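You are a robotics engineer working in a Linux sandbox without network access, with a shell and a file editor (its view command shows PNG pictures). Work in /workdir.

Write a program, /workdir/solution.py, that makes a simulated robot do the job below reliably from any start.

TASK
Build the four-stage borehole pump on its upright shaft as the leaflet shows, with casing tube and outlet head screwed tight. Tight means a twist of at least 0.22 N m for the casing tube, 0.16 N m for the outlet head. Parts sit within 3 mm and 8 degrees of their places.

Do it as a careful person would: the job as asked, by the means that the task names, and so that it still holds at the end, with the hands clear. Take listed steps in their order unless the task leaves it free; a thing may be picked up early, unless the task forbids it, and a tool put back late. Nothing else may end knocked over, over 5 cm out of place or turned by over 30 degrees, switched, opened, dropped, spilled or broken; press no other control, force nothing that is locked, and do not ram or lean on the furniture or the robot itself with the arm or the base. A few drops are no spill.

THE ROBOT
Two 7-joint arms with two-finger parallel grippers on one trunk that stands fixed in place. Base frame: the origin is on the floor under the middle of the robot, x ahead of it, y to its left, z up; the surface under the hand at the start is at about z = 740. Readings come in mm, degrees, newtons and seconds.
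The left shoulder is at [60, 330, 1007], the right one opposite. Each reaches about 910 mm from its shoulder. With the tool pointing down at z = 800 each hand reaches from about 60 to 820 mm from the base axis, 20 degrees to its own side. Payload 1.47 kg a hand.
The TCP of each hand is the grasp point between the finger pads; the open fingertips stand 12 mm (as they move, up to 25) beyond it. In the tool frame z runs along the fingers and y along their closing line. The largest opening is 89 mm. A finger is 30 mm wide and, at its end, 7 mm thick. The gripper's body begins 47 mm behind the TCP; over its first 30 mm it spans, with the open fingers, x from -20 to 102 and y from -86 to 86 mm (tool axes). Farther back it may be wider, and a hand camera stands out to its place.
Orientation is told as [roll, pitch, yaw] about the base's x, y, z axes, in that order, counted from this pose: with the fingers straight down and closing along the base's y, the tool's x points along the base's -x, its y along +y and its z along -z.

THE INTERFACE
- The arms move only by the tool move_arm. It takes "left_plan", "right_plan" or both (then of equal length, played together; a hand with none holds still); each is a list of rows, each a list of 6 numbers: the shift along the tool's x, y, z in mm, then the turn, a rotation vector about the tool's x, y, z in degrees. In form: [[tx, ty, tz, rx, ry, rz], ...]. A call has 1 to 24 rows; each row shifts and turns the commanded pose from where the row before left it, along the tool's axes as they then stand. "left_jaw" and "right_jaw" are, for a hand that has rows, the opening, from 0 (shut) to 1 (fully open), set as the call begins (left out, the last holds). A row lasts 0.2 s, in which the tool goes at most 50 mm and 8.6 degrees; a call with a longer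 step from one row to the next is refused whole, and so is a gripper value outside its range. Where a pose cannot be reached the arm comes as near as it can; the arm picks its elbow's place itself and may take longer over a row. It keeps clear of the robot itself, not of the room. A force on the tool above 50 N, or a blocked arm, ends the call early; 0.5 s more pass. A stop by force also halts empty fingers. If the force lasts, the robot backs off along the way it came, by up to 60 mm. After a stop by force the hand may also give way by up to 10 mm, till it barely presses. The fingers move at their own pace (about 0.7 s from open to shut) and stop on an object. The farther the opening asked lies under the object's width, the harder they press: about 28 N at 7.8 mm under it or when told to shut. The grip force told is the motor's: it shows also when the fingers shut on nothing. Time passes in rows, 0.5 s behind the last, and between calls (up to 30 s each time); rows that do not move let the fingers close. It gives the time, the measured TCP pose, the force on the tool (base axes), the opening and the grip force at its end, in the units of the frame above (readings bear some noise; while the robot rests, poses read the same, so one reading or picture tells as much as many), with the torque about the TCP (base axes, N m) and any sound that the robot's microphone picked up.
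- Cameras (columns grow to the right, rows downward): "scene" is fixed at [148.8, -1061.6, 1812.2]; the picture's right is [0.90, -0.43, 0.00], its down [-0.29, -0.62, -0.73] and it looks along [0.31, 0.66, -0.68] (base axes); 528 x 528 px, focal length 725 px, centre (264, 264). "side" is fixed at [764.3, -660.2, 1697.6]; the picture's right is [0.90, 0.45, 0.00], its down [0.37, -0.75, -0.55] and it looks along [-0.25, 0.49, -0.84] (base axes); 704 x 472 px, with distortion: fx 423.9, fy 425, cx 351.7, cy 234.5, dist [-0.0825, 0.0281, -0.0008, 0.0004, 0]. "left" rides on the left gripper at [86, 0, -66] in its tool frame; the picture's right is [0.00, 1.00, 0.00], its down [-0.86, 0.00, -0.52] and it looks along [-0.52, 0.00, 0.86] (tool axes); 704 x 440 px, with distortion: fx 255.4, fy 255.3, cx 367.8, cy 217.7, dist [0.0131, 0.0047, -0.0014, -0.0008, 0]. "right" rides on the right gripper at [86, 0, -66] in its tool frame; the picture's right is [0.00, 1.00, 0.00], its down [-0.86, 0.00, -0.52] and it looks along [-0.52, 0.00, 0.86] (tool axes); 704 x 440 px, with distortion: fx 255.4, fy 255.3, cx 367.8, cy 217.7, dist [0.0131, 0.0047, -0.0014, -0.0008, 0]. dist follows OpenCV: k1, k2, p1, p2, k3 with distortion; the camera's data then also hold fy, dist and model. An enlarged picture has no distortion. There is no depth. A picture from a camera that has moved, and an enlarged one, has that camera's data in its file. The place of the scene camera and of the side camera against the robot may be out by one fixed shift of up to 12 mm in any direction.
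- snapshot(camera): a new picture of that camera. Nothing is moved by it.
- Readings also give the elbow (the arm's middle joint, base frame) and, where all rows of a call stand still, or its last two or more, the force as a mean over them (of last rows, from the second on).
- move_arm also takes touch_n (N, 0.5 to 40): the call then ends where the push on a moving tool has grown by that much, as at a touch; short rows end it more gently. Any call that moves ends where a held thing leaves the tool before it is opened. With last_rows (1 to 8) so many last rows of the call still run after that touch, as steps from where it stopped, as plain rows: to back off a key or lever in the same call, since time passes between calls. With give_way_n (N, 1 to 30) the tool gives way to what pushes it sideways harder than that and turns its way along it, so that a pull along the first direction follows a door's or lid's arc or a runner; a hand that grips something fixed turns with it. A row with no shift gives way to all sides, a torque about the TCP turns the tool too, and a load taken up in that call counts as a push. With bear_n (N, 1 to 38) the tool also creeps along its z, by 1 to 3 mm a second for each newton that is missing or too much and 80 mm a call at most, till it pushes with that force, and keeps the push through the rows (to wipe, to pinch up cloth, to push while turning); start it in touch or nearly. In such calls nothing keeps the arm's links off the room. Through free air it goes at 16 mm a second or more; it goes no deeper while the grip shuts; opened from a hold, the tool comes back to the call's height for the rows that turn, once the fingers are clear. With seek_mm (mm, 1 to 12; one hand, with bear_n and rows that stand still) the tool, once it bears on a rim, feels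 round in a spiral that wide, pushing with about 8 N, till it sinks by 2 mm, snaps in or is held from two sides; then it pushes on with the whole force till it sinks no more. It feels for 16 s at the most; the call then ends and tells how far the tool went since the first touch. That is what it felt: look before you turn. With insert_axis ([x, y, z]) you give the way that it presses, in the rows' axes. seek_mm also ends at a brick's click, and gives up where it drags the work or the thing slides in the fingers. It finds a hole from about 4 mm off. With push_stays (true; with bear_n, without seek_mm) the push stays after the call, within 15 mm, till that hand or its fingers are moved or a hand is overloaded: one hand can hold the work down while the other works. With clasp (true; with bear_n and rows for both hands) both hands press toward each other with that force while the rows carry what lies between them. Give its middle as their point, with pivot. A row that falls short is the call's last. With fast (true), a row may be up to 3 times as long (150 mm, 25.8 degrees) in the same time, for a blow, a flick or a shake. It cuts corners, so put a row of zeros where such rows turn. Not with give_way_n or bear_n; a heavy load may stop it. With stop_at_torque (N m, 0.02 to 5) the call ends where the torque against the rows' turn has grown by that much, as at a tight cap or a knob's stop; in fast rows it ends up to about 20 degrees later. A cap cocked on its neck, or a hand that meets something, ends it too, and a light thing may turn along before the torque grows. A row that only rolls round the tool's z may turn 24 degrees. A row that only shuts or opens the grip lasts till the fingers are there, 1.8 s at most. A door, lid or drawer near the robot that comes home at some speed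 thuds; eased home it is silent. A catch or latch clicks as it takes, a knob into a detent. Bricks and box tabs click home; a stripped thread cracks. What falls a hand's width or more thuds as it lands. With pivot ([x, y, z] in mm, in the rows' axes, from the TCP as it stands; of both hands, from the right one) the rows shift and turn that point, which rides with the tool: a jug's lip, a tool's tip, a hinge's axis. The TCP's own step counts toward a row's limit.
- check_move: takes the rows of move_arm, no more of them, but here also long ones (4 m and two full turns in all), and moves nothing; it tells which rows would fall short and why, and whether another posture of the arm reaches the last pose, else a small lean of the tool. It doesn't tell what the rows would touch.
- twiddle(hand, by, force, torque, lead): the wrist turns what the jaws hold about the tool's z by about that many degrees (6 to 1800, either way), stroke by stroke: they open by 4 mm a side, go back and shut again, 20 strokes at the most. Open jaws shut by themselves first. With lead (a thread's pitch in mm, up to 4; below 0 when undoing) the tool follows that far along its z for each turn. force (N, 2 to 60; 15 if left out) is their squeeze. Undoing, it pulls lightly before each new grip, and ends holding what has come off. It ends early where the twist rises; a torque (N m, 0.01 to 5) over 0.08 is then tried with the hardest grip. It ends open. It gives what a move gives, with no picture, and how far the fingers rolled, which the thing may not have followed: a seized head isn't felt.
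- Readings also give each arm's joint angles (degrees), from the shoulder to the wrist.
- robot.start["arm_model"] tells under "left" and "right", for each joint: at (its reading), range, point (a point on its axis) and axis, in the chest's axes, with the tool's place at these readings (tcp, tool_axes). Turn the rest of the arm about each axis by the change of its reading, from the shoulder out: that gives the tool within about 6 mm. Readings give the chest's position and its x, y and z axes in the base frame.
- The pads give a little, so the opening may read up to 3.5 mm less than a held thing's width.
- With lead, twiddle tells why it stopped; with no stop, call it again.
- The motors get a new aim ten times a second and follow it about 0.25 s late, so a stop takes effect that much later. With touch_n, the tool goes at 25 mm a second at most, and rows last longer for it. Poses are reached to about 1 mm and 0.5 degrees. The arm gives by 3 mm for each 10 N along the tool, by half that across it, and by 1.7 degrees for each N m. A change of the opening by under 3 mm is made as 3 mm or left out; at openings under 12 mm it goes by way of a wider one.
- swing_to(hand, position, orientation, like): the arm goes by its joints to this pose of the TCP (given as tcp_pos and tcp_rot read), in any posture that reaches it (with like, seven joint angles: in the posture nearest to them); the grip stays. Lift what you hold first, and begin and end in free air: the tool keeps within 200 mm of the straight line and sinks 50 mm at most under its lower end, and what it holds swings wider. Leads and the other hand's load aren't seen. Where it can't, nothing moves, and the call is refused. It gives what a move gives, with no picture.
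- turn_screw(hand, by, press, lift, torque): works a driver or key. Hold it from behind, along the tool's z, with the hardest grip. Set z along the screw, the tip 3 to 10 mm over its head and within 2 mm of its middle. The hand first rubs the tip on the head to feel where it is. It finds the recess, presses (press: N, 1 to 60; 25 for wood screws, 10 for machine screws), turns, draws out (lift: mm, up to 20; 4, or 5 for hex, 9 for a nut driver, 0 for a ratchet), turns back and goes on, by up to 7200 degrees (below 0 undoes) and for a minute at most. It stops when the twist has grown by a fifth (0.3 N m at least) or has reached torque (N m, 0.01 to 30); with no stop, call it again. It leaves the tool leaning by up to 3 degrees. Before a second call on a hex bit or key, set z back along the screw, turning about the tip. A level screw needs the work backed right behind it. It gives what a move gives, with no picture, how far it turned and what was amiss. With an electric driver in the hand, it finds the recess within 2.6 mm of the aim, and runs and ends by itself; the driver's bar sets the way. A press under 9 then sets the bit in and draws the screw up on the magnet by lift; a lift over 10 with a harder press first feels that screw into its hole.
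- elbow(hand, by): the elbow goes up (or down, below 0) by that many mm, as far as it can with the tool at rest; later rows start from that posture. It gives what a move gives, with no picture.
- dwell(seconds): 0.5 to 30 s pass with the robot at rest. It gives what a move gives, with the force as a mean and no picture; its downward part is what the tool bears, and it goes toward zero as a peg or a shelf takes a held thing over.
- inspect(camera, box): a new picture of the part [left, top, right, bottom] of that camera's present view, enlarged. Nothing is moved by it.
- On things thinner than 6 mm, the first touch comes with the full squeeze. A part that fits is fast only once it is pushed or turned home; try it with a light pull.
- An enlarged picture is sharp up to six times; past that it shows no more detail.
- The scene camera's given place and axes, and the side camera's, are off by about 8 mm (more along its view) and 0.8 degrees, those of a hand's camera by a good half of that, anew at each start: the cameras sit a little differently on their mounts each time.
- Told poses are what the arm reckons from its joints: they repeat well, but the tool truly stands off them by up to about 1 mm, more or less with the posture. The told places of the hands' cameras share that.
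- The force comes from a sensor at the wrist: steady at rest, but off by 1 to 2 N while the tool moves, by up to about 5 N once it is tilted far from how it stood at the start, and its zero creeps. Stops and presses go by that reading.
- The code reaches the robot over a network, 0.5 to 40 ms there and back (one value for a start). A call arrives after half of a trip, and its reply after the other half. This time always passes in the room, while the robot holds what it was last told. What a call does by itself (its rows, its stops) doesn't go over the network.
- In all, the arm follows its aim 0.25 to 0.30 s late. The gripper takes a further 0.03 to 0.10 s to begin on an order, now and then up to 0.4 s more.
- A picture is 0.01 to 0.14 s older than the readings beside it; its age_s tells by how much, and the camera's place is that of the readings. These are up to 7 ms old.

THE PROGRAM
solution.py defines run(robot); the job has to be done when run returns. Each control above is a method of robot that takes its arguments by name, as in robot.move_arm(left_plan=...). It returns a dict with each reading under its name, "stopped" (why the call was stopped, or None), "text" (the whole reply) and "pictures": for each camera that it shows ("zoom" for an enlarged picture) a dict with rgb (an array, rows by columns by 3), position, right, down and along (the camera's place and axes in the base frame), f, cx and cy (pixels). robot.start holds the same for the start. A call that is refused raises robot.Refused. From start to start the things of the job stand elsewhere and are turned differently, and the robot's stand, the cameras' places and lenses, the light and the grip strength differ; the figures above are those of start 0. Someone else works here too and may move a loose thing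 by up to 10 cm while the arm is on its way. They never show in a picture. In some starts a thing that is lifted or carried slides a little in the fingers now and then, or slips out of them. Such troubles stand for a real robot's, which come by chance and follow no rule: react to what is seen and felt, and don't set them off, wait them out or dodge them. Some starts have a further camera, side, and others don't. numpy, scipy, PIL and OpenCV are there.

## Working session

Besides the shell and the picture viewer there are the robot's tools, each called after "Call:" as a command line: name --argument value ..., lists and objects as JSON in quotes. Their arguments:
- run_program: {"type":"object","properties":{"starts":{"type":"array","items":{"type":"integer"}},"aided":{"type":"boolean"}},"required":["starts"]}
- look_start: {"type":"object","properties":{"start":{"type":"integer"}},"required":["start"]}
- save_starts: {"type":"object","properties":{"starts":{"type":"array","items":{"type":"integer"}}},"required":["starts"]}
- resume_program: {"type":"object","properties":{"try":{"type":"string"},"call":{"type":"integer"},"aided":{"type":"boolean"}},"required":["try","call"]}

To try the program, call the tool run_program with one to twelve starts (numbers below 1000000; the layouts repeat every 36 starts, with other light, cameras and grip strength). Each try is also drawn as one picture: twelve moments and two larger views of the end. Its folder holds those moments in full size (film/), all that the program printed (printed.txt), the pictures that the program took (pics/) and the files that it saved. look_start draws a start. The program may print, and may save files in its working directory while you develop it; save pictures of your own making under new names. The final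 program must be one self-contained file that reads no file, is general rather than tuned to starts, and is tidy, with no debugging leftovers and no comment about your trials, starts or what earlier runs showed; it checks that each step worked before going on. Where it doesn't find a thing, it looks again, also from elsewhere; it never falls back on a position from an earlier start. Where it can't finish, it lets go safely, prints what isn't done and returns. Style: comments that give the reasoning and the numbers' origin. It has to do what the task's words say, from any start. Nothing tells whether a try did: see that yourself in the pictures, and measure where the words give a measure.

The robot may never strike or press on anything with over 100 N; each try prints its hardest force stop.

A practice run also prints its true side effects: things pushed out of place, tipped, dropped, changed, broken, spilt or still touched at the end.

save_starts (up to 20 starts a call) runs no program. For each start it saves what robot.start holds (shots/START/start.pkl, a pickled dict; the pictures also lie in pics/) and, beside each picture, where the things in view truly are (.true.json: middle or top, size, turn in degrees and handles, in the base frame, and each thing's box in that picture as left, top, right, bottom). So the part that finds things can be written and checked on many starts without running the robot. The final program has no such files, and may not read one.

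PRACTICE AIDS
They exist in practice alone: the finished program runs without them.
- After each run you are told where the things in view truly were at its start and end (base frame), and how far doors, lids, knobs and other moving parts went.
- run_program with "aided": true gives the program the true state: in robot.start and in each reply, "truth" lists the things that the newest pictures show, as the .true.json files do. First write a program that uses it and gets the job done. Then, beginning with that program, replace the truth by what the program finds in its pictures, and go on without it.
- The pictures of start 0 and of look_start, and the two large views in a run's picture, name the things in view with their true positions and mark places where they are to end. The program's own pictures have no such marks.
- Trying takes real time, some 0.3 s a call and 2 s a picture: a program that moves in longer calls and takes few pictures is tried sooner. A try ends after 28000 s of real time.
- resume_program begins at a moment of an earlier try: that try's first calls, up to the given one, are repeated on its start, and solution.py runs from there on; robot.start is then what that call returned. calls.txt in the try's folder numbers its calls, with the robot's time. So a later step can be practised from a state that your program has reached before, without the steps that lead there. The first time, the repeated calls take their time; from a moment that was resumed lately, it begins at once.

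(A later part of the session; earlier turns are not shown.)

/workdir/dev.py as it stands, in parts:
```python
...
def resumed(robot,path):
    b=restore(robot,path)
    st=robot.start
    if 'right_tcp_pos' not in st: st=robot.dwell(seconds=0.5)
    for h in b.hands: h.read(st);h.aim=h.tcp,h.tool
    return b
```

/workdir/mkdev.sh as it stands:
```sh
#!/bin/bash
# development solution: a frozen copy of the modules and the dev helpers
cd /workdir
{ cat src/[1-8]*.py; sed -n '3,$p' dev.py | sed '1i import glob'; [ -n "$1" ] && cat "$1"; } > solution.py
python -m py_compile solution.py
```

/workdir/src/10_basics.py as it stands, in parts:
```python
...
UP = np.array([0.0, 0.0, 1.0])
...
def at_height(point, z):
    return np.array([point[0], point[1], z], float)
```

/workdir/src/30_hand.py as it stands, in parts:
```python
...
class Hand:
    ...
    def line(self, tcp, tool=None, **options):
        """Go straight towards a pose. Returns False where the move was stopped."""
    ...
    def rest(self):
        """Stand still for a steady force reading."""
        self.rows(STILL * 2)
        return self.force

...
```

```bash
cd /workdir; cat src/50_parts.py src/55_stack.py
```

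```text
# ------------------------------------------------------------ planning a grasp

# With the fingers leaning by 44 degrees, the shaft passes in front of the palm, so that a part can
# be carried all the way home, and the hand's camera stands almost straight above the part.
LEAN = 44.0
FITTING_LEANS = LEAN, 40, 50
HEADROOM = 20.0                               # under a part as it is carried over the pump

# Ways to hold the lying tube: the fingers' lean, and how far ahead of its middle they take it.
# That end is turned up, and the palm has to clear it.
LYING_HOLDS = (-22, 29), (-12, 24), (0, 34), (30, -34), (45, -44)


@dataclass
class Grasp:
    cost: float
    thing: Thing
    hand: Hand
    tool: np.ndarray
    offset: np.ndarray                        # of the TCP from the thing's foot
    opening: float
    joints: np.ndarray
    grip: Grip


def grip_pose(kind, heading, lean, low):
    """TCP (from the part's foot) and tool axes for holding an upright part. It is held by the pads'
    lowest corners, a little behind its middle, where the pads' edges have risen by 1.8 mm at most."""
    tool = attitude(heading, lean)
    behind = 1.8 / np.tan(np.radians(np.maximum(lean, 22)))
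    corner = np.outer(low, UP) - behind[:, None] * level(heading)
    return corner - tool @ [-FINGER_HALF_WIDTH, 0, finger_reach(kind.width)], tool


def upright_grasps(bench, thing, leans=FITTING_LEANS, lows=(0,), pump=True):
    """For each hand and opening, the best way to take an upright part with one of these leans.
    The fingers go as low as they may on that kind, or down to one of `lows` if that is higher."""
    kind, grasps = thing.kind, []
    ways = np.meshgrid(np.arange(-180.0, 180, 7.5), leans, np.unique(np.maximum(lows, kind.low)))
    headings, leans, lows = (values.ravel() for values in ways)
    offsets, tools = grip_pose(kind, headings, leans, lows)
    for hand in bench.hands:
        room = bench.room(hand, without=thing, pump=pump)
        joints, reached = hand.chain.solve(thing.foot + offsets, tools)
        raised, also = hand.chain.solve(at_height(thing.foot, BENCH + bench.top() + HEADROOM) + offsets, tools, joints)
        strain = np.max([posture_cost(joints + share * (raised - joints)) for share in (0, 0.5, 1)], 0)
        strain += shortage(hand.clearance(room, raised, FULL_OPENING)) + bench.repeats(hand, thing.foot + offsets, tools)
        for play in (16, 9):
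            gaps = hand.clearance(room, joints, kind.width + play)
            costs = strain + shortage(gaps) + np.abs(leans - LEAN) / 8 + (16 - play) / 3 + lows - kind.low
            costs[~reached | ~also | (np.min(gaps, 0) < 0)] = OUT_OF_REACH
            i = costs.argmin()
            grip = Grip(kind, -offsets[i] @ tools[i], UP @ tools[i])
            grasps.append(Grasp(costs[i], thing, hand, tools[i], offsets[i], kind.width + play, joints[i], grip))
    return grasps


def moving_grasps(bench, thing):
    """Ways to take a part that is only to be stood somewhere else. The fingers may then lean
    less, and may stay above the pump's 5 mm plate."""
    if thing.heading is not None:
        return lying_grasps(bench, thing)
    return upright_grasps(bench, thing, (LEAN, 31, 20, 12, 4), (0, 7))


def lying_grasps(bench, thing):
    """Ways to take the lying tube, each with the cost of then standing it on end."""
    kind, grasps = thing.kind, []
    for hand, heading, (lean, ahead) in itertools.product(bench.hands, thing.heading + np.array([0, 180]), LYING_HOLDS):
        room = bench.room(hand, without=thing)
        tool, upward = attitude(heading, lean), np.sign(ahead) * level(heading)
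        offset = (kind.radius + 4) * UP + ahead * level(heading)
        grip = Grip(kind, (kind.radius * UP - kind.height / 2 * upward - offset) @ tool, upward @ tool)
        joints, reached = hand.chain.solve(thing.foot + offset, tool)
        raised, also = hand.chain.solve(thing.foot + offset + (bench.top() + HEADROOM) * UP, tool, joints)
        gaps = hand.clearance(room, joints, kind.width + 20)
        if reached and also and np.min(gaps) > 0:
            cost = (posture_cost(joints) + shortage(gaps))[0] + standing_plan(bench, room, hand, raised[0], grip)[0]
            cost += bench.repeats(hand, thing.foot + offset, tool)
            grasps.append(Grasp(cost, thing, hand, tool, offset, kind.width + 20, joints[0], grip))
    return grasps


def least_cost(grasps):
    return min((grasp.cost for grasp in grasps), default=OUT_OF_REACH)


def uprighted(tool, grip):
    """The tool's axes, turned by the least that brings the held part upright."""
    return Rotation.align_vectors([UP], [tool @ grip.axis])[0].as_matrix() @ tool


def standing_plan(bench, room, hand, joints, grip):
    """The best way, from that posture, to stand what the hand holds on a free spot: its cost,
    the spot, the height from which the part comes down on it, and the tool's axes."""
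    tcp, tool = (value[0] for value in hand.chain.forward(joints[None])[:2])
    ways = itertools.product(bench.free_spots(room, grip.kind, tcp), (90.0, bench.top() + HEADROOM), range(-120, 121, 30))
    spots, heights, turns = (np.array(column) for column in zip(*ways))
    tools = turn(np.outer(turns, UP)) @ uprighted(tool, grip)
    ends = spots - tools @ grip.foot
    costs = hand.carrying_costs(room, joints, grip, [(ends + np.outer(heights, UP), tools), (ends, tools)])
    costs += np.linalg.norm(ends - tcp, axis=1) / 300 + np.abs(turns) / 100
    best = costs.argmin()
    return costs[best], spots[best], heights[best], tools[best]


# ------------------------------------------------------ picking up, setting down

def locate(view, thing, reach):
    """Correct a thing's place by this view, which has to show it within `reach` of there."""
    if thing.heading is None:
        foot, score = fit([view], round_outline(thing.kind.rings), thing.foot, (reach, reach, 0))
        there = score > 0.5
    else:
        seen = fit_lying_tube([view], (*thing.foot[:2], thing.heading), reach)
        foot, score, there = seen.foot, seen.score, seen.score > 0.3
    note("  located", foot - thing.foot, score, there)
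    if not there:
        raise Setback("it is not where it was")
    thing.foot = foot


def pick_up(bench, find_grasps):
    """Take a part in the best of the ways that find_grasps() gives, and lift it clear of all
    other things. Returns the hand that holds it."""
    for _ in range(3):
        grasps = find_grasps()
        if least_cost(grasps) >= OUT_OF_REACH:
            raise Setback("it cannot be reached")
        grasp = min(grasps, key=lambda grasp: grasp.cost)
        hand, thing, kind = grasp.hand, grasp.thing, grasp.thing.kind
        note("TAKE", kind.name, thing.foot, hand.name, "heading", bearing(grasp.tool[:, 1]) + 90, "lean", np.degrees(np.arcsin(grasp.tool[2, 0])), grasp.opening, grasp.cost)
        above = thing.foot + grasp.offset + (bench.top() + HEADROOM) * UP
        bench.record_try(hand, thing.foot + grasp.offset, grasp.tool)
        bench.call(hand, above, grasp.tool, hand.chain.solve(above, grasp.tool, grasp.joints)[0][0])
        view = hand.close_up(thing.top(), 110)
        locate(view, thing, 6)
        if not bench.add_newcomers(view):
            break
    # The last stretch is felt, from above the tallest loose thing.
    hand.go(thing.foot + grasp.offset + 75 * UP, within=4, opening=grasp.opening)
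    if not hand.line(thing.foot + grasp.offset, touch_n=TOUCH):
        raise Setback("something is in the fingers' way")
    view = hand.close_up(thing.top(), kind.radius + 10 if thing.heading is None else 100)
    locate(view, thing, 4)
    if np.linalg.norm(thing.foot + grasp.offset - hand.tcp) > 1.2:
        hand.go(thing.foot + grasp.offset)
    grip = grasp.grip
    if kind is IMPELLER:
        grip.flats = level(find_bore(view, thing.foot, 0, 30)) @ hand.tool
    hand.jaws(0)
    note("  shut", hand.opening)
    # The head is an octagon, which the jaws may meet across its corners.
    if not -2 < hand.opening - kind.width < (4.5 if kind is HEAD else 2):
        raise Setback("the fingers have not closed on it")
    # The jaws centre the part along their closing line.
    grip.foot += (thing.foot + grasp.offset - hand.tcp) @ hand.tool * [1, 0, 1]
    hand.grip = grip
    bench.things.remove(thing)
    hand.rise(above[2])
    return hand


def find_bore(view, foot, heading, reach):
    """The heading of one of the flats in an impeller's bore."""
    start = *(foot + IMPELLER.height * UP), heading
    (*_, heading), score = fit([view], polygon_outline(6, BORE_APOTHEM), start, (1, 1, 0, reach))
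    note("  bore", heading - start[3], score)
    if score < 0.35:
        raise Setback("its bore does not show")
    return heading


def set_down(bench, hand):
    """Stand what the hand holds on a free spot of the bench."""
    kind = hand.grip.kind
    cost, spot, height, tool = standing_plan(bench, bench.room(hand), hand, hand.joints, hand.grip)
    note("SET DOWN", kind.name, cost, spot, height)
    end = spot - tool @ hand.grip.foot
    hand.go(end + height * UP, tool, within=4)
    hand.go(end + 50 * UP, within=4)
    if not hand.feel_down(62):
        raise Setback("it does not touch the bench")
    note("  stood", hand.foot() - spot)
    thing = Thing(kind, at_height(hand.foot(), BENCH))
    bench.things.append(thing)
    hand.jaws(FULL_OPENING)
    hand.rise(end[2] + 90)


# ------------------------------------------------------------ building the pump

HEIGHTS = dict(STEPS)
SEATED = 1.7            # heights by touch are good to 1.2 mm; a part that rides on a rim is 3 mm high
TRIES = 5

# What shows the axis once the shaft's tip is covered, and the height of its foot.
GUIDES = {POPPET: (SEAT, HEIGHTS[SEAT]), TUBE: (SEAT, HEIGHTS[SEAT]), HEAD: (TUBE, HEIGHTS[TUBE] - THREAD_TRAVEL)}


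class Builder:
    """Carries out the leaflet's steps."""

    def __init__(self, robot):
        self.robot = robot
        self.hands = [Hand(robot, "right"), Hand(robot, "left")]
        self.bench = Bench(self.hands)
        self.steps = list(STEPS)              # still to do
        self.loose = None                     # tube or head that is on but not yet tight
        self.flats = 0.0                      # heading of one of the shaft's flats

    def build(self):
        """Do all that is left to do; raises Setback where a step fails time and again."""
        while self.steps or self.loose:
            self.bench.tried = []
            checkpoint(self, len(STEPS) - len(self.steps))  # dev
            for failures in range(TRIES):
                try:
                    if failures or self.bench.axis is None:
                        self.clear_hands()
                        self.bench.survey([kind for kind, _ in self.steps])
                    self.screw() if self.loose else self.add_part(*self.steps[0])
                    break
                except (Setback, self.robot.Refused) as why:
                    print(f"{self.left_to_do()[0]}: {why}")
                    note("SETBACK", self.left_to_do()[0], why)
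            else:
                raise Setback("it failed time and again")

    def left_to_do(self):
        tightening = [f"tighten the {self.loose.name}"] if self.loose else []
        return tightening + [f"fit the {kind.name}" for kind, _ in self.steps]

    def clear_hands(self):
        """Take the hands straight up out of whatever they are in, and set down what they hold."""
        for hand in self.hands:
            lowest = hand.foot()[2] if hand.grip else hand.tcp[2] - 30
            if not hand.grip:
                hand.jaws(hand.opening + 10)
            hand.rise(hand.tcp[2] + BENCH + self.bench.top() + HEADROOM - lowest)
            if hand.grip:
                set_down(self.bench, hand)

    # ---- adding a part

    def add_part(self, kind, height):
        bench = self.bench
        if bench.missing([kind for kind, _ in self.steps])[kind]:
            # A part that left the fingers and is not on the bench may have gone down the shaft.
            hand, axis = self.come_over_pump(kind, height)
            seated = False
        else:
            hand = self.fetch(kind)
            axis = self.bring_over(hand, height)
            seated = self.lower(hand, axis, height)
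            hand.jaws(hand.opening + 8)
        if not seated:
            self.press_home(hand, kind, axis, height)
        hand.rise(hand.tcp[2] + bench.top() + HEADROOM - height)
        self.check_placed(hand, kind, axis + height * UP)
        bench.stack_top = max(bench.stack_top, height + kind.height)
        self.steps.pop(0)
        self.loose = kind if kind in TIGHT else None

    def fetch(self, kind):
        """Pick up a part of this kind, ready to be fitted; returns the hand that holds it.
        One that lies on its side, or is hard to get at, is first stood on a free spot."""
        bench = self.bench

        def to_fit():
            return [grasp for thing in bench.things if thing.kind is kind and thing.heading is None
                    for grasp in upright_grasps(bench, thing)]

        def to_move():
            return [grasp for thing in bench.things if thing.kind is kind for grasp in moving_grasps(bench, thing)]
        direct = least_cost(to_fit())
        if direct > 15 and least_cost(to_move()) < direct - 8:
            set_down(bench, pick_up(bench, to_move))
        return pick_up(bench, to_fit)

    def bring_over(self, hand, height):
        """Bring the held part onto the axis, just above the pump and with its bore turned to fit.
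        Part and axis are measured from one pose, so that the arm's and the camera's errors cancel."""
        bench, grip = self.bench, hand.grip
        turns = np.arange(-150.0, 151, 10)
        if grip.kind is IMPELLER:
            turns = wrap(self.flats - bearing(hand.tool @ grip.flats), 60) + np.arange(-120, 121, 60)
        tools = turn(np.outer(turns, UP)) @ hand.aim[1]
        homes = bench.axis + height * UP - tools @ grip.foot
        # The camera looks past the front of the part, or down through the tube.
        back = 0 if grip.kind is TUBE else grip.kind.radius + 16
        lookouts = homes + (bench.top() + 15 - height) * UP - back * level(bearing(tools[:, :, 1]) + 90)
        costs = hand.carrying_costs(bench.room(hand, pump=False), hand.joints, grip, [(lookouts, tools), (homes, tools)])
        best = np.argmin(costs + np.abs(turns) / 100)
        note("  carry", turns[best], costs[best])
        if costs[best] >= OUT_OF_REACH:
            raise Setback("it cannot be brought to the pump as it is held")
        hand.go(lookouts[best], tools[best], within=4)
        self.measure_load(hand)
        axis = self.find_axis(hand, grip.kind)
        tool = hand.aim[1]
        if grip.kind is IMPELLER:
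            tool = turn(wrap(self.flats - bearing(hand.tool @ grip.flats), 60) * UP) @ tool
        tool = uprighted(tool, grip)
        hand.go(axis + (bench.top() + 12) * UP - tool @ grip.foot, tool)
        return axis

    def measure_load(self, hand):
        """See where the part sits in the fingers."""
        grip, kind, expected = hand.grip, hand.grip.kind, hand.foot()
        view = hand.close_up(Thing(kind, expected).top(), kind.radius + 10)
        outline = held_outline(kind, hand.tool[:, 1])
        # From above, height shows only as size: to about 1.5 mm, and not at all for small parts.
        foot, score = fit([view], outline, expected, (4, 4, 9 if kind.radius > 10 else 0))
        note("  held", foot - expected, score)
        if abs(foot[2] - expected[2]) < 1.5:
            foot, score = fit([view], outline, at_height(foot, expected[2]), (1, 1, 0), 3)
        if score < 0.4:
            raise Setback("it does not sit right in the fingers")
        if kind is TUBE:
            # Its lower rim shows from inside, and tells whether it hangs straight.
            rim, score = fit([view], round_outline([(kind.rings[0][0], 0)]), foot, (4, 4, 0))
            note("  rim", rim - foot, score)
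            if score > 0.4:
                grip.axis, foot = unit(foot + kind.height * UP - rim) @ hand.tool, rim
        grip.foot = (foot - hand.tcp) @ hand.tool
        if kind is IMPELLER:
            grip.flats = level(find_bore(view, foot, bearing(hand.tool @ grip.flats), 12)) @ hand.tool

    def find_axis(self, hand, kind):
        """The foot of the pump's axis as this hand's camera sees it."""
        axis = self.bench.axis
        if kind in GUIDES:
            guide, height = GUIDES[kind]
            view = hand.close_up(axis + (height + guide.height) * UP, guide.radius + 8)
            seen, score = fit([view], round_outline(guide.rings[:2]), axis + height * UP, (3, 3, 0))
        else:
            view = hand.close_up(axis + SHAFT_TOP * UP, 15)
            start = *(axis + SHAFT_TOP * UP), 0
            (*seen, self.flats), score = fit([view], polygon_outline(6, TIP_APOTHEM), start, (3, 3, 0, 30))
        note("  axis", hand.name, at_height(seen, BENCH) - axis, self.flats, score)
        if score < 0.5:
            raise Setback("the pump's axis does not show")
        return at_height(seen, BENCH)

    def lower(self, hand, axis, height):
        """Take the held part down the axis till it touches. Returns whether that was at its own
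        height; a little higher, it may be home all the same, having slid down in the fingers."""
        def excess():
            return hand.foot()[2] - BENCH - height
        for attempt in range(3):
            if attempt:
                hand.go(hand.tcp + at_height(axis - hand.foot(), 3))
            # A touch is only felt for sure when the move would go on by 10 mm.
            touched = hand.feel_down(excess() + 10)
            note("  down", touched, excess(), hand.foot() - axis)
            if not touched or abs(excess()) > SEATED:
                self.measure_load(hand)
            if touched and excess() < SEATED:
                note("PUT", hand.grip.kind.name, height, excess())
                return excess() > -SEATED
        if not touched or excess() > 12:
            raise Setback("it does not go home")
        return False

    def come_over_pump(self, kind, height):
        """Bring an empty hand over the axis, as if it had brought this part. Returns it and the axis."""
        place = Thing(kind, self.bench.axis + height * UP)
        grasp = min(upright_grasps(self.bench, place, pump=False), key=lambda grasp: grasp.cost)
        above = self.bench.axis + grasp.offset + (self.bench.top() + 2 * HEADROOM) * UP
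        self.bench.call(grasp.hand, above, grasp.tool, grasp.hand.chain.solve(above, grasp.tool, grasp.joints)[0][0])
        return grasp.hand, self.find_axis(grasp.hand, kind)

    def press_home(self, hand, kind, axis, height):
        """Press on a part with the fingertips' lowest edges, and check its height by that touch."""
        radius, level_, _ = kind.bands[0]
        # The tips are 7 mm thick, and have to pass the shaft.
        opening = max(2 * radius - 7, 2 * SHAFT_RADIUS + 1.5)
        edge = hand.aim[1] @ [-FINGER_HALF_WIDTH, 0, finger_reach(opening)]
        goal = axis + (height + level_) * UP - edge
        hand.go(at_height(hand.aim[0], max(hand.aim[0][2], goal[2] + 15)), within=4)
        hand.go(at_height(goal, hand.aim[0][2]), opening=opening)
        touched = hand.feel_down(hand.aim[0][2] - goal[2] + 10)
        excess = hand.tcp[2] - goal[2]
        note("  pressed", kind.name, touched, excess)
        hand.go(hand.aim[0] + 4 * UP, within=4, opening=kind.width + 12)
        if not touched or abs(excess) > SEATED:
            raise Setback("it is not in its place")

    def check_placed(self, hand, kind, home):
        """See that the part has stayed in its place."""
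        hand.go(hand.aim[0] - 8 * level(bearing(hand.tool[:, 1]) + 90), within=4, opening=FULL_OPENING)
        view = hand.close_up(home + kind.height * UP, kind.radius + 12)
        foot, score = fit([view], round_outline(kind.rings), home, (3, 3, 0))
        note("  placed", foot - home, score, likeness(view, kind, foot))
        if score < 0.35 or np.linalg.norm(foot - home) > 2.5:
            raise Setback("it does not show in its place")

    # ---- screwing

    def screw(self):
        """Turn the tube or the head down from above, till it holds more than the torque asked."""
        bench, kind = self.bench, self.loose
        # The pads then lie on the tube's wall below its thread, or on the head's flats.
        tcp = bench.axis + (HEIGHTS[kind] + kind.height - (12 if kind is TUBE else -8)) * UP
        tools = attitude(np.arange(-180.0, 180, 5), np.zeros(72))
        choices = []
        for hand in self.hands:
            joints, reached = hand.chain.solve(np.tile(tcp, (len(tools), 1)), tools)
            # With the last joint at zero, the strokes can be long in both directions.
            costs = posture_cost(joints) + (joints[:, 6] / 20) ** 2 + OUT_OF_REACH * ~reached
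            choices.append((costs.min(), hand, tools[costs.argmin()], joints[costs.argmin()]))
        _, hand, tool, joints = min(choices, key=lambda choice: choice[0])
        bench.call(hand, tcp + 60 * UP, tool, hand.chain.solve(tcp + 60 * UP, tool, joints)[0][0])
        if not hand.line(tcp, touch_n=TOUCH, opening=kind.width + 20):
            raise Setback("something is in the fingers' way")
        turned = 0
        for _ in range(4):
            # A third more than asked allows for the sensor's error and for the thread's settling.
            reply = self.robot.twiddle(hand=hand.name, by=720, force=20, torque=TIGHT[kind] * 4 / 3, lead=THREAD_LEAD)
            note_move("twiddle", hand, reply, reply["fingers rolled"])
            hand.read(reply)
            hand.aim = hand.tcp, hand.tool
            turned += reply["fingers rolled"]
            if hand.stopped:
                break
        note("SCREWED", kind.name, turned, hand.stopped)
        if "rose to the torque" not in (hand.stopped or ""):
            raise Setback("it does not come tight")
        hand.jaws(FULL_OPENING)
        hand.rise(tcp[2] + 60)
        self.loose = None


def run(robot):
    robot = Counting(robot)  # dev
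    builder = Builder(robot)
    finish(builder)


def finish(builder):
    robot = builder.robot
    try:
        builder.build()
        print("The pump is built; casing tube and outlet head are tight.")
    except Setback:
        print("Not done:", ", ".join(builder.left_to_do()))
    try:
        builder.clear_hands()
        for hand in builder.hands:
            builder.bench.park(hand)
    except (Setback, robot.Refused) as why:
        print("The hands could not be taken aside:", why)
```

```bash
cd /workdir; cat dev.py ed.py lg.sh pk.py mont.py
```

```text
import glob
for _f in sorted(glob.glob('/workdir/src/[1-8]*.py')): exec(compile(open(_f).read(),_f,'exec'))
import json,time,pickle,os
def pic(f):
    j=json.load(open(f[:-4]+'.json'));j['rgb']=cv2.imread(f)[...,::-1].copy();return j
def load(f,fix=np.zeros(6),wood=np.array([150.,125,105])):
    return View(pic(f),fix,wood)
class Fake:
    def __init__(s,n=0):
        s.start=pickle.load(open(f'/workdir/shots/{n}/start.pkl','rb'))
def truth(s):
    names={}
    for f in glob.glob(f'/workdir/shots/{s}/pics/*.true.json'):
        for t in json.load(open(f))['things']:
            names[(t['name'],tuple(t['centre']))]=t
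    return list(names.values())
np.set_printoptions(precision=2,suppress=True,linewidth=200)
def bench_of(s):
    f=Fake(s);B=Bench([Hand(f,'right'),Hand(f,'left')])
    T,B.axis,B.leaflet,B.fixtures=pickle.load(open(f'/workdir/map{s}.pkl','rb'))
    K={k.name:k for k in LOOSE_KINDS};B.things=[Thing(K[n],p,1,h) for n,p,h in T];return B
import re
def calib(d):
    o={}
    for l in open(d+'/log.txt'):
        if l.startswith('calibrated'):
            a=re.findall(r'\[.*?\]',l);o[l.split()[1]]=(np.array(eval(a[0])),np.array(eval(a[1])))
    return o
class Counting:
    """counts the calls, so that checkpoints know their number"""
    def __init__(s,robot,n=0): s.r=robot;s.n=n;s.start=robot.start;s.Refused=robot.Refused
    def __getattr__(s,k):
        f=getattr(s.r,k)
        def g(**a):
            o=f(**a);s.n+=1
            return o
        return g
import io
class _P(pickle.Pickler):
    def persistent_id(s,o):
        if isinstance(o,Counting): return ('robot',)
        if isinstance(o,Kind): return ('kind',o.name)
        if isinstance(o,type) and globals().get(o.__name__) is o and o.__module__ not in ('numpy',): return ('cls',o.__name__)
def checkpoint(b,tag):
    r=b.hands[0].robot
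    with open(f'ck_{tag}_{r.n}.pkl','wb') as f: _P(f).dump(freeze(b))
    note('CHECKPOINT',tag,r.n)
def freeze(b):
    B=dict(b.bench.__dict__);B.pop('hands');B['things']=[dict(t.__dict__) for t in B['things']]
    return dict(hands=[{k:v for k,v in h.__dict__.items() if k not in('chain','camera','grip')} for h in b.hands],cams=[{k:(v if k!='rgb' else v.shape) for k,v in h.camera.items()} for h in b.hands],grips=[h.grip and h.grip.__dict__ for h in b.hands],chains=[h.chain.__dict__ for h in b.hands],bench=B,b={k:v for k,v in b.__dict__.items() if k not in('hands','bench')})
def restore(robot,path):
    path=sorted(glob.glob(path),key=lambda p:int(p[:-4].split('_')[-1]))[0]
    r=Counting(robot,int(path[:-4].split('_')[-1]))
    class U(pickle.Unpickler):
        def persistent_load(s,p):
            if p[0]=='robot': return r
            if p[0]=='kind': return next(k for k in globals().values() if isinstance(k,Kind) and k.name==p[1])
            return globals()[p[1]]
    d=U(open(path,'rb')).load()
    b=Builder.__new__(Builder);b.__dict__.update(d['b']);b.hands=[]
    for h,c,cam,g in zip(d['hands'],d['chains'],d['cams'],d['grips']):
        H=Hand.__new__(Hand);H.__dict__.update(h);H.chain=Chain.__new__(Chain);H.chain.__dict__.update(c);b.hands.append(H)
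        H.camera=dict(cam,rgb=np.zeros(cam['rgb'],np.uint8));H.grip=g and Grip(**g)
    b.bench=Bench(b.hands);b.bench.__dict__.update(d['bench']);b.bench.things=[Thing(**t) for t in d['bench']['things']]
    return b
def resumed(robot,path):
    b=restore(robot,path)
    st=robot.start
    if 'right_tcp_pos' not in st: st=robot.dwell(seconds=0.5)
    for h in b.hands: h.read(st);h.aim=h.tcp,h.tool
    return b
def sub(f,a,b,cnt=1):
    import glob
    f=glob.glob('/workdir/src/'+f+'*')[0]
    s=open(f).read(); assert a in s,(f,a); open(f,'w').write(s.replace(a,b,cnt))
#!/bin/bash
# compact view of a run's log
grep -v -e picture -e '^  rows' -e '^  swing' -e '^    ' $1/log.txt | cut -c1-${2:-200}
# usage: pk.py rundir regex [n]: list the pictures taken just before log lines matching regex
import sys,re,glob
d=sys.argv[1];pics=sorted(p for p in glob.glob(d+'/pics/*zoom*.png'))
calls=[l.split() for l in open(d+'/calls.txt')]
insp=[int(c[0]) for c in calls if c[-1]=='inspect']
n=0;out=[]
for l in open(d+'/log.txt'):
    m=re.match(r'  (rows|swing|twiddle) \w+ (\d+)',l)
    if m: n=int(m[2])
    if l.startswith('  picture'): n+=1
    if re.search(sys.argv[2],l) and n in insp: out.append(pics[insp.index(n)-len(insp)])
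print(*out)
import sys,glob,cv2,numpy as np
# usage: mont.py cols width files...
cols=int(sys.argv[1]);w=int(sys.argv[2]);fs=sys.argv[3:]
ims=[]
for f in fs:
    i=cv2.imread(f);i=cv2.resize(i,(w,int(i.shape[0]*w/i.shape[1])),interpolation=cv2.INTER_AREA)
    cv2.putText(i,f.split('/')[-1][:-4],(3,14),0,.5,(0,255,255),1);ims.append(i)
h=max(i.shape[0] for i in ims)
ims=[np.pad(i,((0,h-i.shape[0]),(0,0),(0,0))) for i in ims]
while len(ims)%cols: ims.append(ims[0]*0)
cv2.imwrite('/workdir/v/a.png',np.vstack([np.hstack(ims[i:i+cols]) for i in range(0,len(ims),cols)]))
```

```bash
cd /workdir; ls runs/031_start9 | tr '\n' ' '; echo; ./lg.sh runs/031_start9 220 | sed -n '/CHECKPOINT 18/,$p' | head -90
```

```text
calls.txt ck_0_0.pkl ck_10_231.pkl ck_11_248.pkl ck_12_267.pkl ck_13_287.pkl ck_14_305.pkl ck_15_322.pkl ck_16_340.pkl ck_17_358.pkl ck_18_375.pkl ck_19_437.pkl ck_19_443.pkl ck_1_44.pkl ck_2_60.pkl ck_3_77.pkl ck_4_96.pkl ck_5_113.pkl ck_6_164.pkl ck_7_180.pkl ck_8_196.pkl ck_9_214.pkl film film.png log.txt pics printed.txt solution.py 
CHECKPOINT 18 375
TAKE casing tube [728.57, -251.25, 740.0] right heading 0.87 lean 45.0 79.5 7.17
  located [0.37, 0.67, 0.0] 0.67 True
  located [-0.69, -0.79, 0.0] 0.56 True
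  shut 59.5
SET DOWN casing tube 6.08 [480.0, -300.0, 740.0] 205.0
  stood [-0.1, 0.46, 5.16]
TAKE casing tube [479.9, -299.54, 740.0] left heading 255.0 lean 44.0 75.5 0.35
  located [-8.89, -4.0, 0.0] 0.04 False
SETBACK fit the casing tube it is not where it was
MAP [564.0, -60.9, 740.0] (array([830., -32., 740.]), np.float64(0.0)) []
TAKE casing tube [444.77, -300.96, 740.0] right heading 82.5 lean 44.0 75.5 2.27
  located [-0.67, -0.37, 0.0] 0.97 True
  located [-0.15, 0.79, 0.0] 0.76 True
  shut 59.5
  carry -10.0 1.82
  held [-0.3, 0.35, -1.11] 0.77
  rim [0.49, -0.99, 0.0] 0.76
  axis right [1.56, 0.04, 0.0] 29.63 0.79
  down True 6.42 [-0.97, 0.49, 58.02]
  held [-0.1, 0.3, -6.56] 0.9
  rim [-4.44, -5.38, 0.0] 0.38
PUT casing tube 51.6 -0.14
  placed [-0.93, 0.3, 0.0] 0.97 0.97
CHECKPOINT 19 437
  twiddle right 440 707.1 720.0 tcp [565.1, -59.6, 914.9] err [1.1, 1.3, -2.7] j [47, 24, -22, 96, 10, 62, 166] F [0.0, -0.4, -0.3] w 74.1  
  twiddle right 441 751.1 352.0 tcp [564.6, -60.5, 913.4] err [-0.5, -0.9, -1.5] j [21, 22, 9, 97, -3, 61, -5] F [0.3, -0.3, -0.6] w 74.1 the twist at the wrist rose to the torque asked for 
  EVENT 751.1 [564.6, -60.5, 913.4] the twist at the wrist rose to the torque asked for []
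SCREWED casing tube 1072.0 the twist at the wrist rose to the torque asked for
CHECKPOINT 19 443
TAKE outlet head [699.13, -465.61, 740.0] right heading 45.0 lean 44.0 58 1.0
  located [0.15, -0.67, 0.0] 0.84 True
  located [0.0, 0.84, 0.0] 0.77 True
  shut 41.6
  EVENT 769.0 [693.7, -470.6, 910.8] stopped in row 4 (right hand): the held thing left the tool; the commanded pose is now the measured one []
LOST right [693.7, -470.6, 910.8] 0.0
SETBACK fit the outlet head it slipped out of the fingers
MAP [564.0, -60.9, 740.0] (array([830., -32., 740.]), np.float64(0.0)) []
TAKE outlet head [704.82, -474.17, 740.0] right heading -75.0 lean 44.0 58 0.99
  located [0.22, 0.15, 0.0] 0.84 True
  located [0.1, -0.54, 0.0] 0.75 True
  shut 41.6
  carry 60.0 1.29
  held [-1.38, -0.3, -1.0] 0.69
  axis right [0.33, 0.15, 0.0] 29.63 0.67
  down True -4.1 [0.48, -0.21, 174.5]
  held [0.25, 0.2, -1.33] 0.7
PUT outlet head 178.6 -4.1
  pressed outlet head True -4.25
SETBACK fit the outlet head it is not in its place
MAP [564.0, -60.9, 740.0] (array([830., -32., 740.]), np.float64(0.0)) ['outlet head']
MAP [564.0, -60.9, 740.0] (array([830., -32., 740.]), np.float64(0.0)) ['outlet head']
  axis left [1.33, 0.74, 0.0] 29.63 0.25
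SETBACK fit the outlet head the pump's axis does not show
MAP [564.0, -60.9, 740.0] (array([830., -32., 740.]), np.float64(0.0)) ['outlet head']
MAP [564.0, -60.9, 740.0] (array([830., -32., 740.]), np.float64(0.0)) ['outlet head']
  axis left [1.59, 1.74, 0.0] 29.63 0.25
SETBACK fit the outlet head the pump's axis does not show
MAP [564.0, -60.9, 740.0] (array([830., -32., 740.]), np.float64(0.0)) ['outlet head']
MAP [564.0, -60.9, 740.0] (array([830., -32., 740.]), np.float64(0.0)) ['outlet head']
  axis left [1.56, 0.89, 0.0] 29.63 0.26
SETBACK fit the outlet head the pump's axis does not show
```

View /workdir/start0/pics/000_side.png

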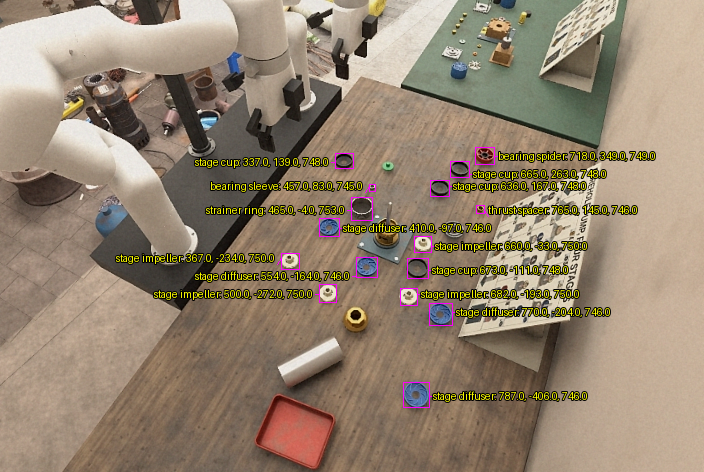

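```bash
cd /workdir; for s in 2 9 3 7 13; do echo "== $s"; cat runs/031_start$s/printed.txt | tail -8; grep -v picture runs/031_start$s/log.txt | sed -n '/TAKE outlet head/,$p' | grep -E 'down|held|PUT|pressed|twiddle|SCREWED|axis|placed' | cut -c1-230| head -14; done
```

```text
== 2
fit the bearing sleeve: the fingers have not closed on it
fit the outlet head: it is not in its place
fit the outlet head: the pump's axis does not show
fit the outlet head: the pump's axis does not show
fit the outlet head: the pump's axis does not show
fit the outlet head: the pump's axis does not show
Not done: fit the outlet head
  held [-0.35, 1.88, -1.89] 0.73
  axis left [-0.81, 2.26, 0.0] -29.63 0.67
  down True 2.62 [0.87, 0.04, 181.22]
  held [0.0, -0.59, 0.22] 0.7
  down True -5.77 [0.51, -0.66, 172.83]
  held [-0.1, 0.25, 0.22] 0.72
PUT outlet head 178.6 -5.77
  pressed outlet head True -4.14
  axis right [-2.56, -0.7, 0.0] -29.63 0.28
SETBACK fit the outlet head the pump's axis does not show
  axis right [-3.44, -0.44, 0.0] -29.63 0.3
SETBACK fit the outlet head the pump's axis does not show
  axis right [-2.59, -0.63, 0.0] -29.63 0.28
SETBACK fit the outlet head the pump's axis does not show
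== 9
fit the stage cup: it is not where it was
fit the casing tube: it is not where it was
fit the outlet head: it slipped out of the fingers
fit the outlet head: it is not in its place
fit the outlet head: the pump's axis does not show
fit the outlet head: the pump's axis does not show
fit the outlet head: the pump's axis does not show
Not done: fit the outlet head
  rows right 454 769.0 6 {} tcp [693.7, -470.6, 910.8] err [-0.16, 0.25, -93.4] j [-42, 30, 24, 98, 43, 43, -98] F [0.2, -0.3, 0.0] w 0.0 stopped in row 4 (right hand): the held thing left the tool; the commanded pose is now the m
  EVENT 769.0 [693.7, -470.6, 910.8] stopped in row 4 (right hand): the held thing left the tool; the commanded pose is now the measured one []
  held [-1.38, -0.3, -1.0] 0.69
  axis right [0.33, 0.15, 0.0] 29.63 0.67
  down True -4.1 [0.48, -0.21, 174.5]
  held [0.25, 0.2, -1.33] 0.7
PUT outlet head 178.6 -4.1
  pressed outlet head True -4.25
  axis left [1.33, 0.74, 0.0] 29.63 0.25
SETBACK fit the outlet head the pump's axis does not show
  axis left [1.59, 1.74, 0.0] 29.63 0.25
SETBACK fit the outlet head the pump's axis does not show
  axis left [1.56, 0.89, 0.0] 29.63 0.26
SETBACK fit the outlet head the pump's axis does not show
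== 3
fit the strainer ring: the arm does not reach
fit the stage diffuser: it is not where it was
fit the casing tube: it is not where it was
The pump is built; casing tube and outlet head are tight.
  held [-0.4, 2.07, 1.22] 0.68
  axis left [0.0, -0.19, 0.0] 30.0 0.63
  down True -0.6 [-0.33, 0.1, 178.0]
PUT outlet head 178.6 -0.6
  placed [-0.33, 0.33, 0.0] 0.75 0.0
  twiddle left 520 922.1 720.0 tcp [565.1, 89.1, 967.9] err [-0.4, -1.83, -1.7] j [20, 18, 7, 94, -2, 69, 2] F [-0.2, -0.5, 0.1] w 63.6  
  twiddle left 521 958.0 343.0 tcp [565.5, 88.9, 967.5] err [0.4, -0.2, -0.4] j [18, 18, 8, 94, -2, 69, 3] F [-0.2, -0.3, 0.2] w 62.9 the twist at the wrist rose to the torque asked for 
SCREWED outlet head 1063.0 the twist at the wrist rose to the torque asked for
== 7
solution.py:365: RuntimeWarning: invalid value encountered in arccos
  facing, half = np.arctan2(above, aside), np.arccos(TUBE.radius / np.hypot(above, aside))
fit the casing tube: it is not where it was
The pump is built; casing tube and outlet head are tight.
  held [0.2, 0.64, -0.89] 0.68
  axis right [-1.19, -0.22, 0.0] -29.26 0.67
  down True 0.5 [-0.11, -0.3, 179.1]
PUT outlet head 178.6 0.5
  placed [0.15, -0.22, 0.0] 0.77 0.0
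  twiddle left 433 802.0 720.0 tcp [565.2, -10.0, 966.6] err [-0.8, -0.46, -3.0] j [28, 28, 8, 80, -4, 73, 1] F [0.0, -0.5, 0.2] w 63.2  
  twiddle left 434 838.3 352.0 tcp [565.0, -9.7, 965.9] err [-0.2, 0.3, -0.7] j [26, 28, 10, 80, -4, 72, 1] F [0.1, -0.6, 0.5] w 62.8 the twist at the wrist rose to the torque asked for 
SCREWED outlet head 1072.0 the twist at the wrist rose to the torque asked for
== 13
fit the stage diffuser: it is not where it was
fit the bearing sleeve: the fingers have not closed on it
fit the bearing spider: the pump's axis does not show
The pump is built; casing tube and outlet head are tight.
  held [-1.23, 0.1, -1.11] 0.74
  axis left [-0.41, -0.44, 0.0] 30.37 0.7
  down True 0.6 [-0.19, 0.16, 179.2]
PUT outlet head 178.6 0.6
  placed [0.0, 0.0, 0.0] 0.77 0.0
  twiddle left 522 952.7 720.0 tcp [565.0, -10.2, 966.6] err [0.5, 0.73, -3.0] j [28, 28, 8, 79, -4, 73, 1] F [0.1, 0.4, 0.2] w 63.7  
  twiddle left 523 980.6 298.0 tcp [565.0, -10.5, 965.0] err [0.0, -0.3, -1.6] j [14, 31, 27, 78, -14, 75, -105] F [0.2, 0.2, 0.1] w 62.7 the twist at the wrist rose to the torque asked for 
SCREWED outlet head 1018.0 the twist at the wrist rose to the torque asked for
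```

```bash
cd /workdir; for s in 9 7; do echo "== $s"; sed -n '/TAKE outlet head/,$p' runs/031_start$s/log.txt | grep -B8 -A3 -m1 '  down' | cut -c1-230; done;  echo; sed -n '/TAKE outlet head/,$p' runs/031_start2/log.txt | grep -B8 -A12 -m1 '  down' | cut -c1-230
```

```text
== 9
  carry 60.0 1.29
  rows right 492 826.0 12 {} tcp [512.6, -47.3, 998.4] err [0.99, -0.44, -1.1] j [43, -2, 0, 125, -56, 46, 94] F [-0.1, -0.3, -3.5] w 41.6  
  picture right [520.48, -49.71, 986.5] 40
  held [-1.38, -0.3, -1.0] 0.69
  picture right [564.0, -60.9, 925.3] 38
  axis right [0.33, 0.15, 0.0] 29.63 0.67
  rows right 495 827.1 2 {} tcp [558.7, -58.9, 996.2] err [1.02, -0.47, -0.3] j [40, 3, -2, 120, -56, 42, 91] F [0.2, -0.6, -3.7] w 41.6  
  rows right 496 829.2 1 {'touch_n': 6.0} tcp [558.2, -58.5, 969.4] err [0.52, -0.07, 5.6] j [40, 5, -3, 122, -59, 40, 95] F [-0.5, 0.0, -2.5] w 41.6 TOUCH 
  down True -4.1 [0.48, -0.21, 174.5]
  picture right [564.81, -60.96, 957.5] 40
  held [0.25, 0.2, -1.33] 0.7
PUT outlet head 178.6 -4.1
== 7
  carry 40.0 1.17
  rows right 421 734.9 10 {} tcp [514.5, 2.0, 1001.2] err [0.86, -0.07, 1.1] j [56, 4, -9, 118, -54, 47, 94] F [0.5, -0.6, -2.9] w 41.6  
  picture right [521.92, 0.21, 988.7] 40
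  held [0.2, 0.64, -0.89] 0.68
  picture right [566.0, -9.54, 925.3] 38
  axis right [-1.19, -0.22, 0.0] -29.26 0.67
  rows right 424 736.2 2 {} tcp [557.3, -8.7, 998.1] err [0.21, 0.09, 1.0] j [53, 8, -11, 114, -53, 43, 90] F [0.0, -0.2, -3.2] w 41.6  
  rows right 425 738.0 1 {'touch_n': 6.0} tcp [557.0, -9.0, 974.6] err [-0.09, -0.21, 11.5] j [52, 10, -11, 116, -56, 41, 93] F [-0.9, -0.2, -2.6] w 41.6 TOUCH 
  down True 0.5 [-0.11, -0.3, 179.1]
PUT outlet head 178.6 0.5
  rows right 426 739.1 1 {'right_jaw': 0.5585585585585586} tcp [558.1, -8.7, 974.4] err [1.1, 0.3, -0.2] j [52, 10, -11, 115, -55, 41, 93] F [0.0, -0.1, 0.9] w 49.2  
  rows right 427 739.9 1 {} tcp [557.4, -8.8, 1004.4] err [0.4, 0.2, -1.0] j [52, 7, -10, 114, -52, 44, 89] F [-0.1, -0.1, 0.8] w 49.2  

  carry 10.0 1.28
  rows left 431 754.5 7 {} tcp [515.4, 73.3, 1000.5] err [0.5, -0.0, 0.7] j [71, -5, -30, 127, -58, 47, 96] F [0.2, -0.7, -3.7] w 41.6  
  picture left [522.81, 75.32, 988.31] 40
  held [-0.35, 1.88, -1.89] 0.73
  picture left [566.0, 89.42, 925.3] 38
  axis left [-0.81, 2.26, 0.0] -29.63 0.67
  rows left 434 755.9 2 {} tcp [559.2, 87.0, 999.1] err [0.88, -0.51, 0.42] j [67, 0, -32, 123, -56, 41, 91] F [0.0, -0.9, -3.6] w 41.6  
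  rows left 435 757.6 1 {'touch_n': 6.0} tcp [559.2, 87.5, 978.3] err [0.88, -0.01, 13.05] j [67, 2, -32, 124, -57, 39, 94] F [-0.1, -0.5, -3.6] w 41.6 TOUCH 
  down True 2.62 [0.87, 0.04, 181.22]
  picture left [566.06, 91.71, 964.22] 40
  held [0.0, -0.59, 0.22] 0.7
  rows left 437 758.5 1 {} tcp [558.1, 87.2, 981.9] err [-0.23, -0.85, 0.6] j [67, 2, -32, 124, -58, 39, 94] F [0.4, -0.5, -3.7] w 41.6  
  rows left 438 759.9 1 {'touch_n': 6.0} tcp [558.7, 87.5, 969.9] err [0.37, -0.55, 4.83] j [66, 3, -32, 125, -59, 38, 95] F [0.2, -0.9, -2.8] w 41.6 TOUCH 
  down True -5.77 [0.51, -0.66, 172.83]
  picture left [565.7, 91.01, 955.83] 40
  held [-0.1, 0.25, 0.22] 0.72
PUT outlet head 178.6 -5.77
  rows left 440 761.2 1 {'left_jaw': 0.5585585585585586} tcp [558.8, 87.5, 970.0] err [0.1, 0.0, 0.1] j [66, 3, -32, 125, -58, 38, 95] F [0.4, -0.8, 0.2] w 49.1  
  rows left 441 762.0 1 {} tcp [557.7, 88.0, 1004.1] err [-1.0, 0.5, -0.84] j [66, 0, -31, 123, -56, 42, 91] F [0.3, -0.6, -0.1] w 49.1  
  rows left 442 763.3 1 {'left_jaw': 0.2882882882882883} tcp [558.5, 90.1, 1004.6] err [-0.4, 0.35, -0.34] j [66, 0, -31, 123, -56, 42, 90] F [0.1, -0.9, 0.0] w 25.2  
  rows left 443 765.0 1 {'touch_n': 6.0} tcp [558.3, 89.3, 985.8] err [-0.6, -0.45, 5.86] j [65, 1, -31, 124, -57, 40, 93] F [0.3, -0.6, 0.7] w 25.2 TOUCH 
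```

```bash
cd /workdir; cat > e1.py <<'E'

def run(robot):
    b=resumed(robot,'/workdir/runs/031_start9/ck_19_443*')
    h=b.hands[0]
    z0=969.4-174.5
    def show(t): print(t,np.round(h.tcp-[0,0,z0],1),h.force,h.torque,h.opening,h.stopped and h.stopped[:30])
    h.line(at_height(h.aim[0],z0+184));h.rest();show('start')
    for i in range(12):
        h.line(h.aim[0]-UP);h.rest();show('down')
        if h.force[2]>6: break
    for i in range(8):
        h.line(h.aim[0]+UP);h.rest();show('up')
        if h.force[2]<-12: break
E
./mkdev.sh e1.py; sed -n '490,500p' runs/031_start9/calls.txt
```

```text
490 820.9 s move_arm
491 822.8 s move_arm
492 826.0 s move_arm
493 826.0 s inspect
494 826.1 s inspect
495 827.1 s move_arm
496 829.2 s move_arm
497 829.2 s inspect
498 830.3 s move_arm
499 831.0 s move_arm
500 832.2 s move_arm
```

Call:
resume_program --try "031_start9" --call 495

```text
start 9: the program ran to its end; ended at 864 s after 42 calls; force stops 0; side effects: bore head is still touched; picture: runs/032_start9/film.png
truly, at the start (base frame, mm): strainer ring middle [589.0, 345.0, 753.0], turned -94.0 degrees; thrust spacer middle [790.0, 166.0, 746.0], turned 65.0 degrees; stage cup middle [403.0, -28.0, 748.0], turned 146.0 degrees; stage impeller middle [628.0, 23.0, 750.0], turned -78.0 degrees; stage diffuser middle [370.0, -334.0, 746.0], turned 130.0 degrees; stage cup middle [742.0, -130.0, 748.0], turned -97.0 degrees; stage impeller middle [795.0, -359.0, 750.0], turned -18.0 degrees; stage diffuser middle [507.0, -424.0, 746.0], turned 176.0 degrees; stage cup middle [679.0, 376.0, 748.0], turned 59.0 degrees; stage impeller middle [539.0, -151.0, 750.0], turned 87.0 degrees; stage diffuser middle [573.0, -228.0, 746.0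], turned 1.0 degrees; stage cup middle [603.0, 205.0, 748.0], turned -66.0 degrees; stage impeller middle [652.0, -376.0, 750.0], turned -47.0 degrees; stage diffuser middle [747.0, -5.0, 746.0], turned -36.0 degrees; bearing sleeve middle [680.0, -140.0, 745.0], turned 111.0 degrees; bearing spider middle [656.0, 99.0, 749.0], turned -23.0 degrees
truly, at the end (base frame, mm): strainer ring middle [565.0, -61.0, 775.0], turned -134.0 degrees; thrust spacer middle [565.0, -61.0, 794.0], turned 34.0 degrees; stage cup middle [565.0, -60.0, 849.0], turned 166.0 degrees; stage impeller middle [565.0, -60.0, 855.0], turned -90.0 degrees; stage diffuser middle [565.0, -60.0, 860.0], turned 160.0 degrees; stage cup middle [565.0, -60.0, 871.0], turned -49.0 degrees; stage impeller middle [565.0, -60.0, 811.0], turned 30.0 degrees; stage diffuser middle [565.0, -60.0, 882.0], turned -103.0 degrees; stage cup middle [565.0, -61.0, 827.0], turned 11.0 degrees; stage impeller middle [565.0, -60.0, 833.0], turned 91.0 degrees; stage diffuser middle [565.0, -61.0, 838.0], turned 11.0 degrees; stage cup middle [565.0, -60.0, 805.0], turned -96.0 degrees; stage impeller middle [565.0, -60.0, 877.0], turned -30.0 degrees; stage diffuser middle [565.0, -60.0, 816.0], turned -47.0 degrees; bearing sleeve middle [565.0, -60.0, 893.0], turned 111.0 degrees; bearing spider middle [565.0, -60.0, 894.0], turned -22.0 degrees
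start [557.7 -58.8 183.8] [-0.1 -0.1 -3.6] [0.   0.06 0.01] 41.6 None
down [558.  -58.7 182.8] [-0.4  0.2 -3.3] [0.03 0.05 0.03] 41.6 None
down [558.2 -58.5 182. ] [-0.5  0.7 -2.7] [0.05 0.06 0.04] 41.6 None
down [558.2 -58.4 181.1] [-0.6  0.5 -3.1] [0.08 0.13 0.04] 41.6 None
down [558.3 -58.4 180.2] [-0.4  0.3 -3. ] [0.06 0.09 0.04] 41.6 None
down [558.4 -58.6 179.3] [-0.5  0.4 -3.3] [0.02 0.1  0.  ] 41.6 None
down [558.  -58.8 178.1] [ 0.1  0.2 -3.4] [0.02 0.12 0.  ] 41.6 None
down [558.2 -58.6 177.2] [-0.2  0.4 -3.2] [0.04 0.09 0.03] 41.6 None
down [558.6 -58.4 176.1] [-0.3  0.3 -3.1] [0.04 0.13 0.02] 41.6 None
down [558.1 -58.7 175.1] [-0.1  0.3 -3.4] [0.01 0.09 0.  ] 41.6 None
down [558.2 -58.6 174.7] [-0.3  0.4 -1.5] [0.03 0.09 0.01] 41.6 None
down [558.2 -58.6 174.7] [-0.2  0.1 -0.2] [0.   0.06 0.01] 41.6 None
down [558.2 -58.6 174.7] [ 0.1 -0.4  3. ] [-0.01  0.08  0.02] 41.6 None
up [558.2 -58.6 174.7] [ 0.1 -0.6  2.8] [0.01 0.07 0.04] 41.6 None
up [558.2 -58.6 174.7] [ 0.3 -0.2  0.8] [0.03 0.04 0.03] 41.6 None
up [558.2 -58.6 174.7] [-0.2  0.3 -2.7] [0.02 0.08 0.02] 41.6 None
up [558.4 -58.4 175.6] [-0.3  0.2 -3.6] [0.02 0.12 0.  ] 41.6 None
up [558.4 -58.7 177. ] [ 0.1  0.  -3.4] [0.04 0.12 0.02] 41.6 None
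up [558.5 -58.6 178.1] [-0.3  0.  -3.7] [0.03 0.04 0.03] 41.6 None
up [558.2 -58.6 179.3] [ 0.2 -0.2 -3.7] [0.01 0.07 0.01] 41.6 None
up [558.3 -58.7 180.2] [ 0.1  0.1 -3.9] [ 0.    0.05 -0.01] 41.6 None
```

```bash
cd /workdir; for s in 9 2 7 13 3; do sed -n '/TAKE outlet head/,$p' runs/031_start$s/log.txt >/dev/null; python pk.py runs/031_start$s '^  held' | tr ' ' '\n' | tail -3 | tr '\n' ' '; echo; done
```

```text
runs/031_start9/pics/479_zoom.png runs/031_start9/pics/542_zoom.png runs/031_start9/pics/546_zoom.png 
runs/031_start2/pics/480_zoom.png runs/031_start2/pics/484_zoom.png runs/031_start2/pics/487_zoom.png 
runs/031_start7/pics/375_zoom.png runs/031_start7/pics/443_zoom.png runs/031_start7/pics/471_zoom.png 
runs/031_start13/pics/501_zoom.png runs/031_start13/pics/535_zoom.png runs/031_start13/pics/561_zoom.png 
runs/031_start3/pics/458_zoom.png runs/031_start3/pics/534_zoom.png runs/031_start3/pics/561_zoom.png 
```

```bash
cd /workdir; python mont.py 3 620 runs/031_start9/pics/542_zoom.png runs/031_start2/pics/480_zoom.png runs/031_start9/pics/546_zoom.png runs/031_start7/pics/471_zoom.png runs/031_start13/pics/561_zoom.png runs/031_start3/pics/561_zoom.png
```

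```text
(no output)
```

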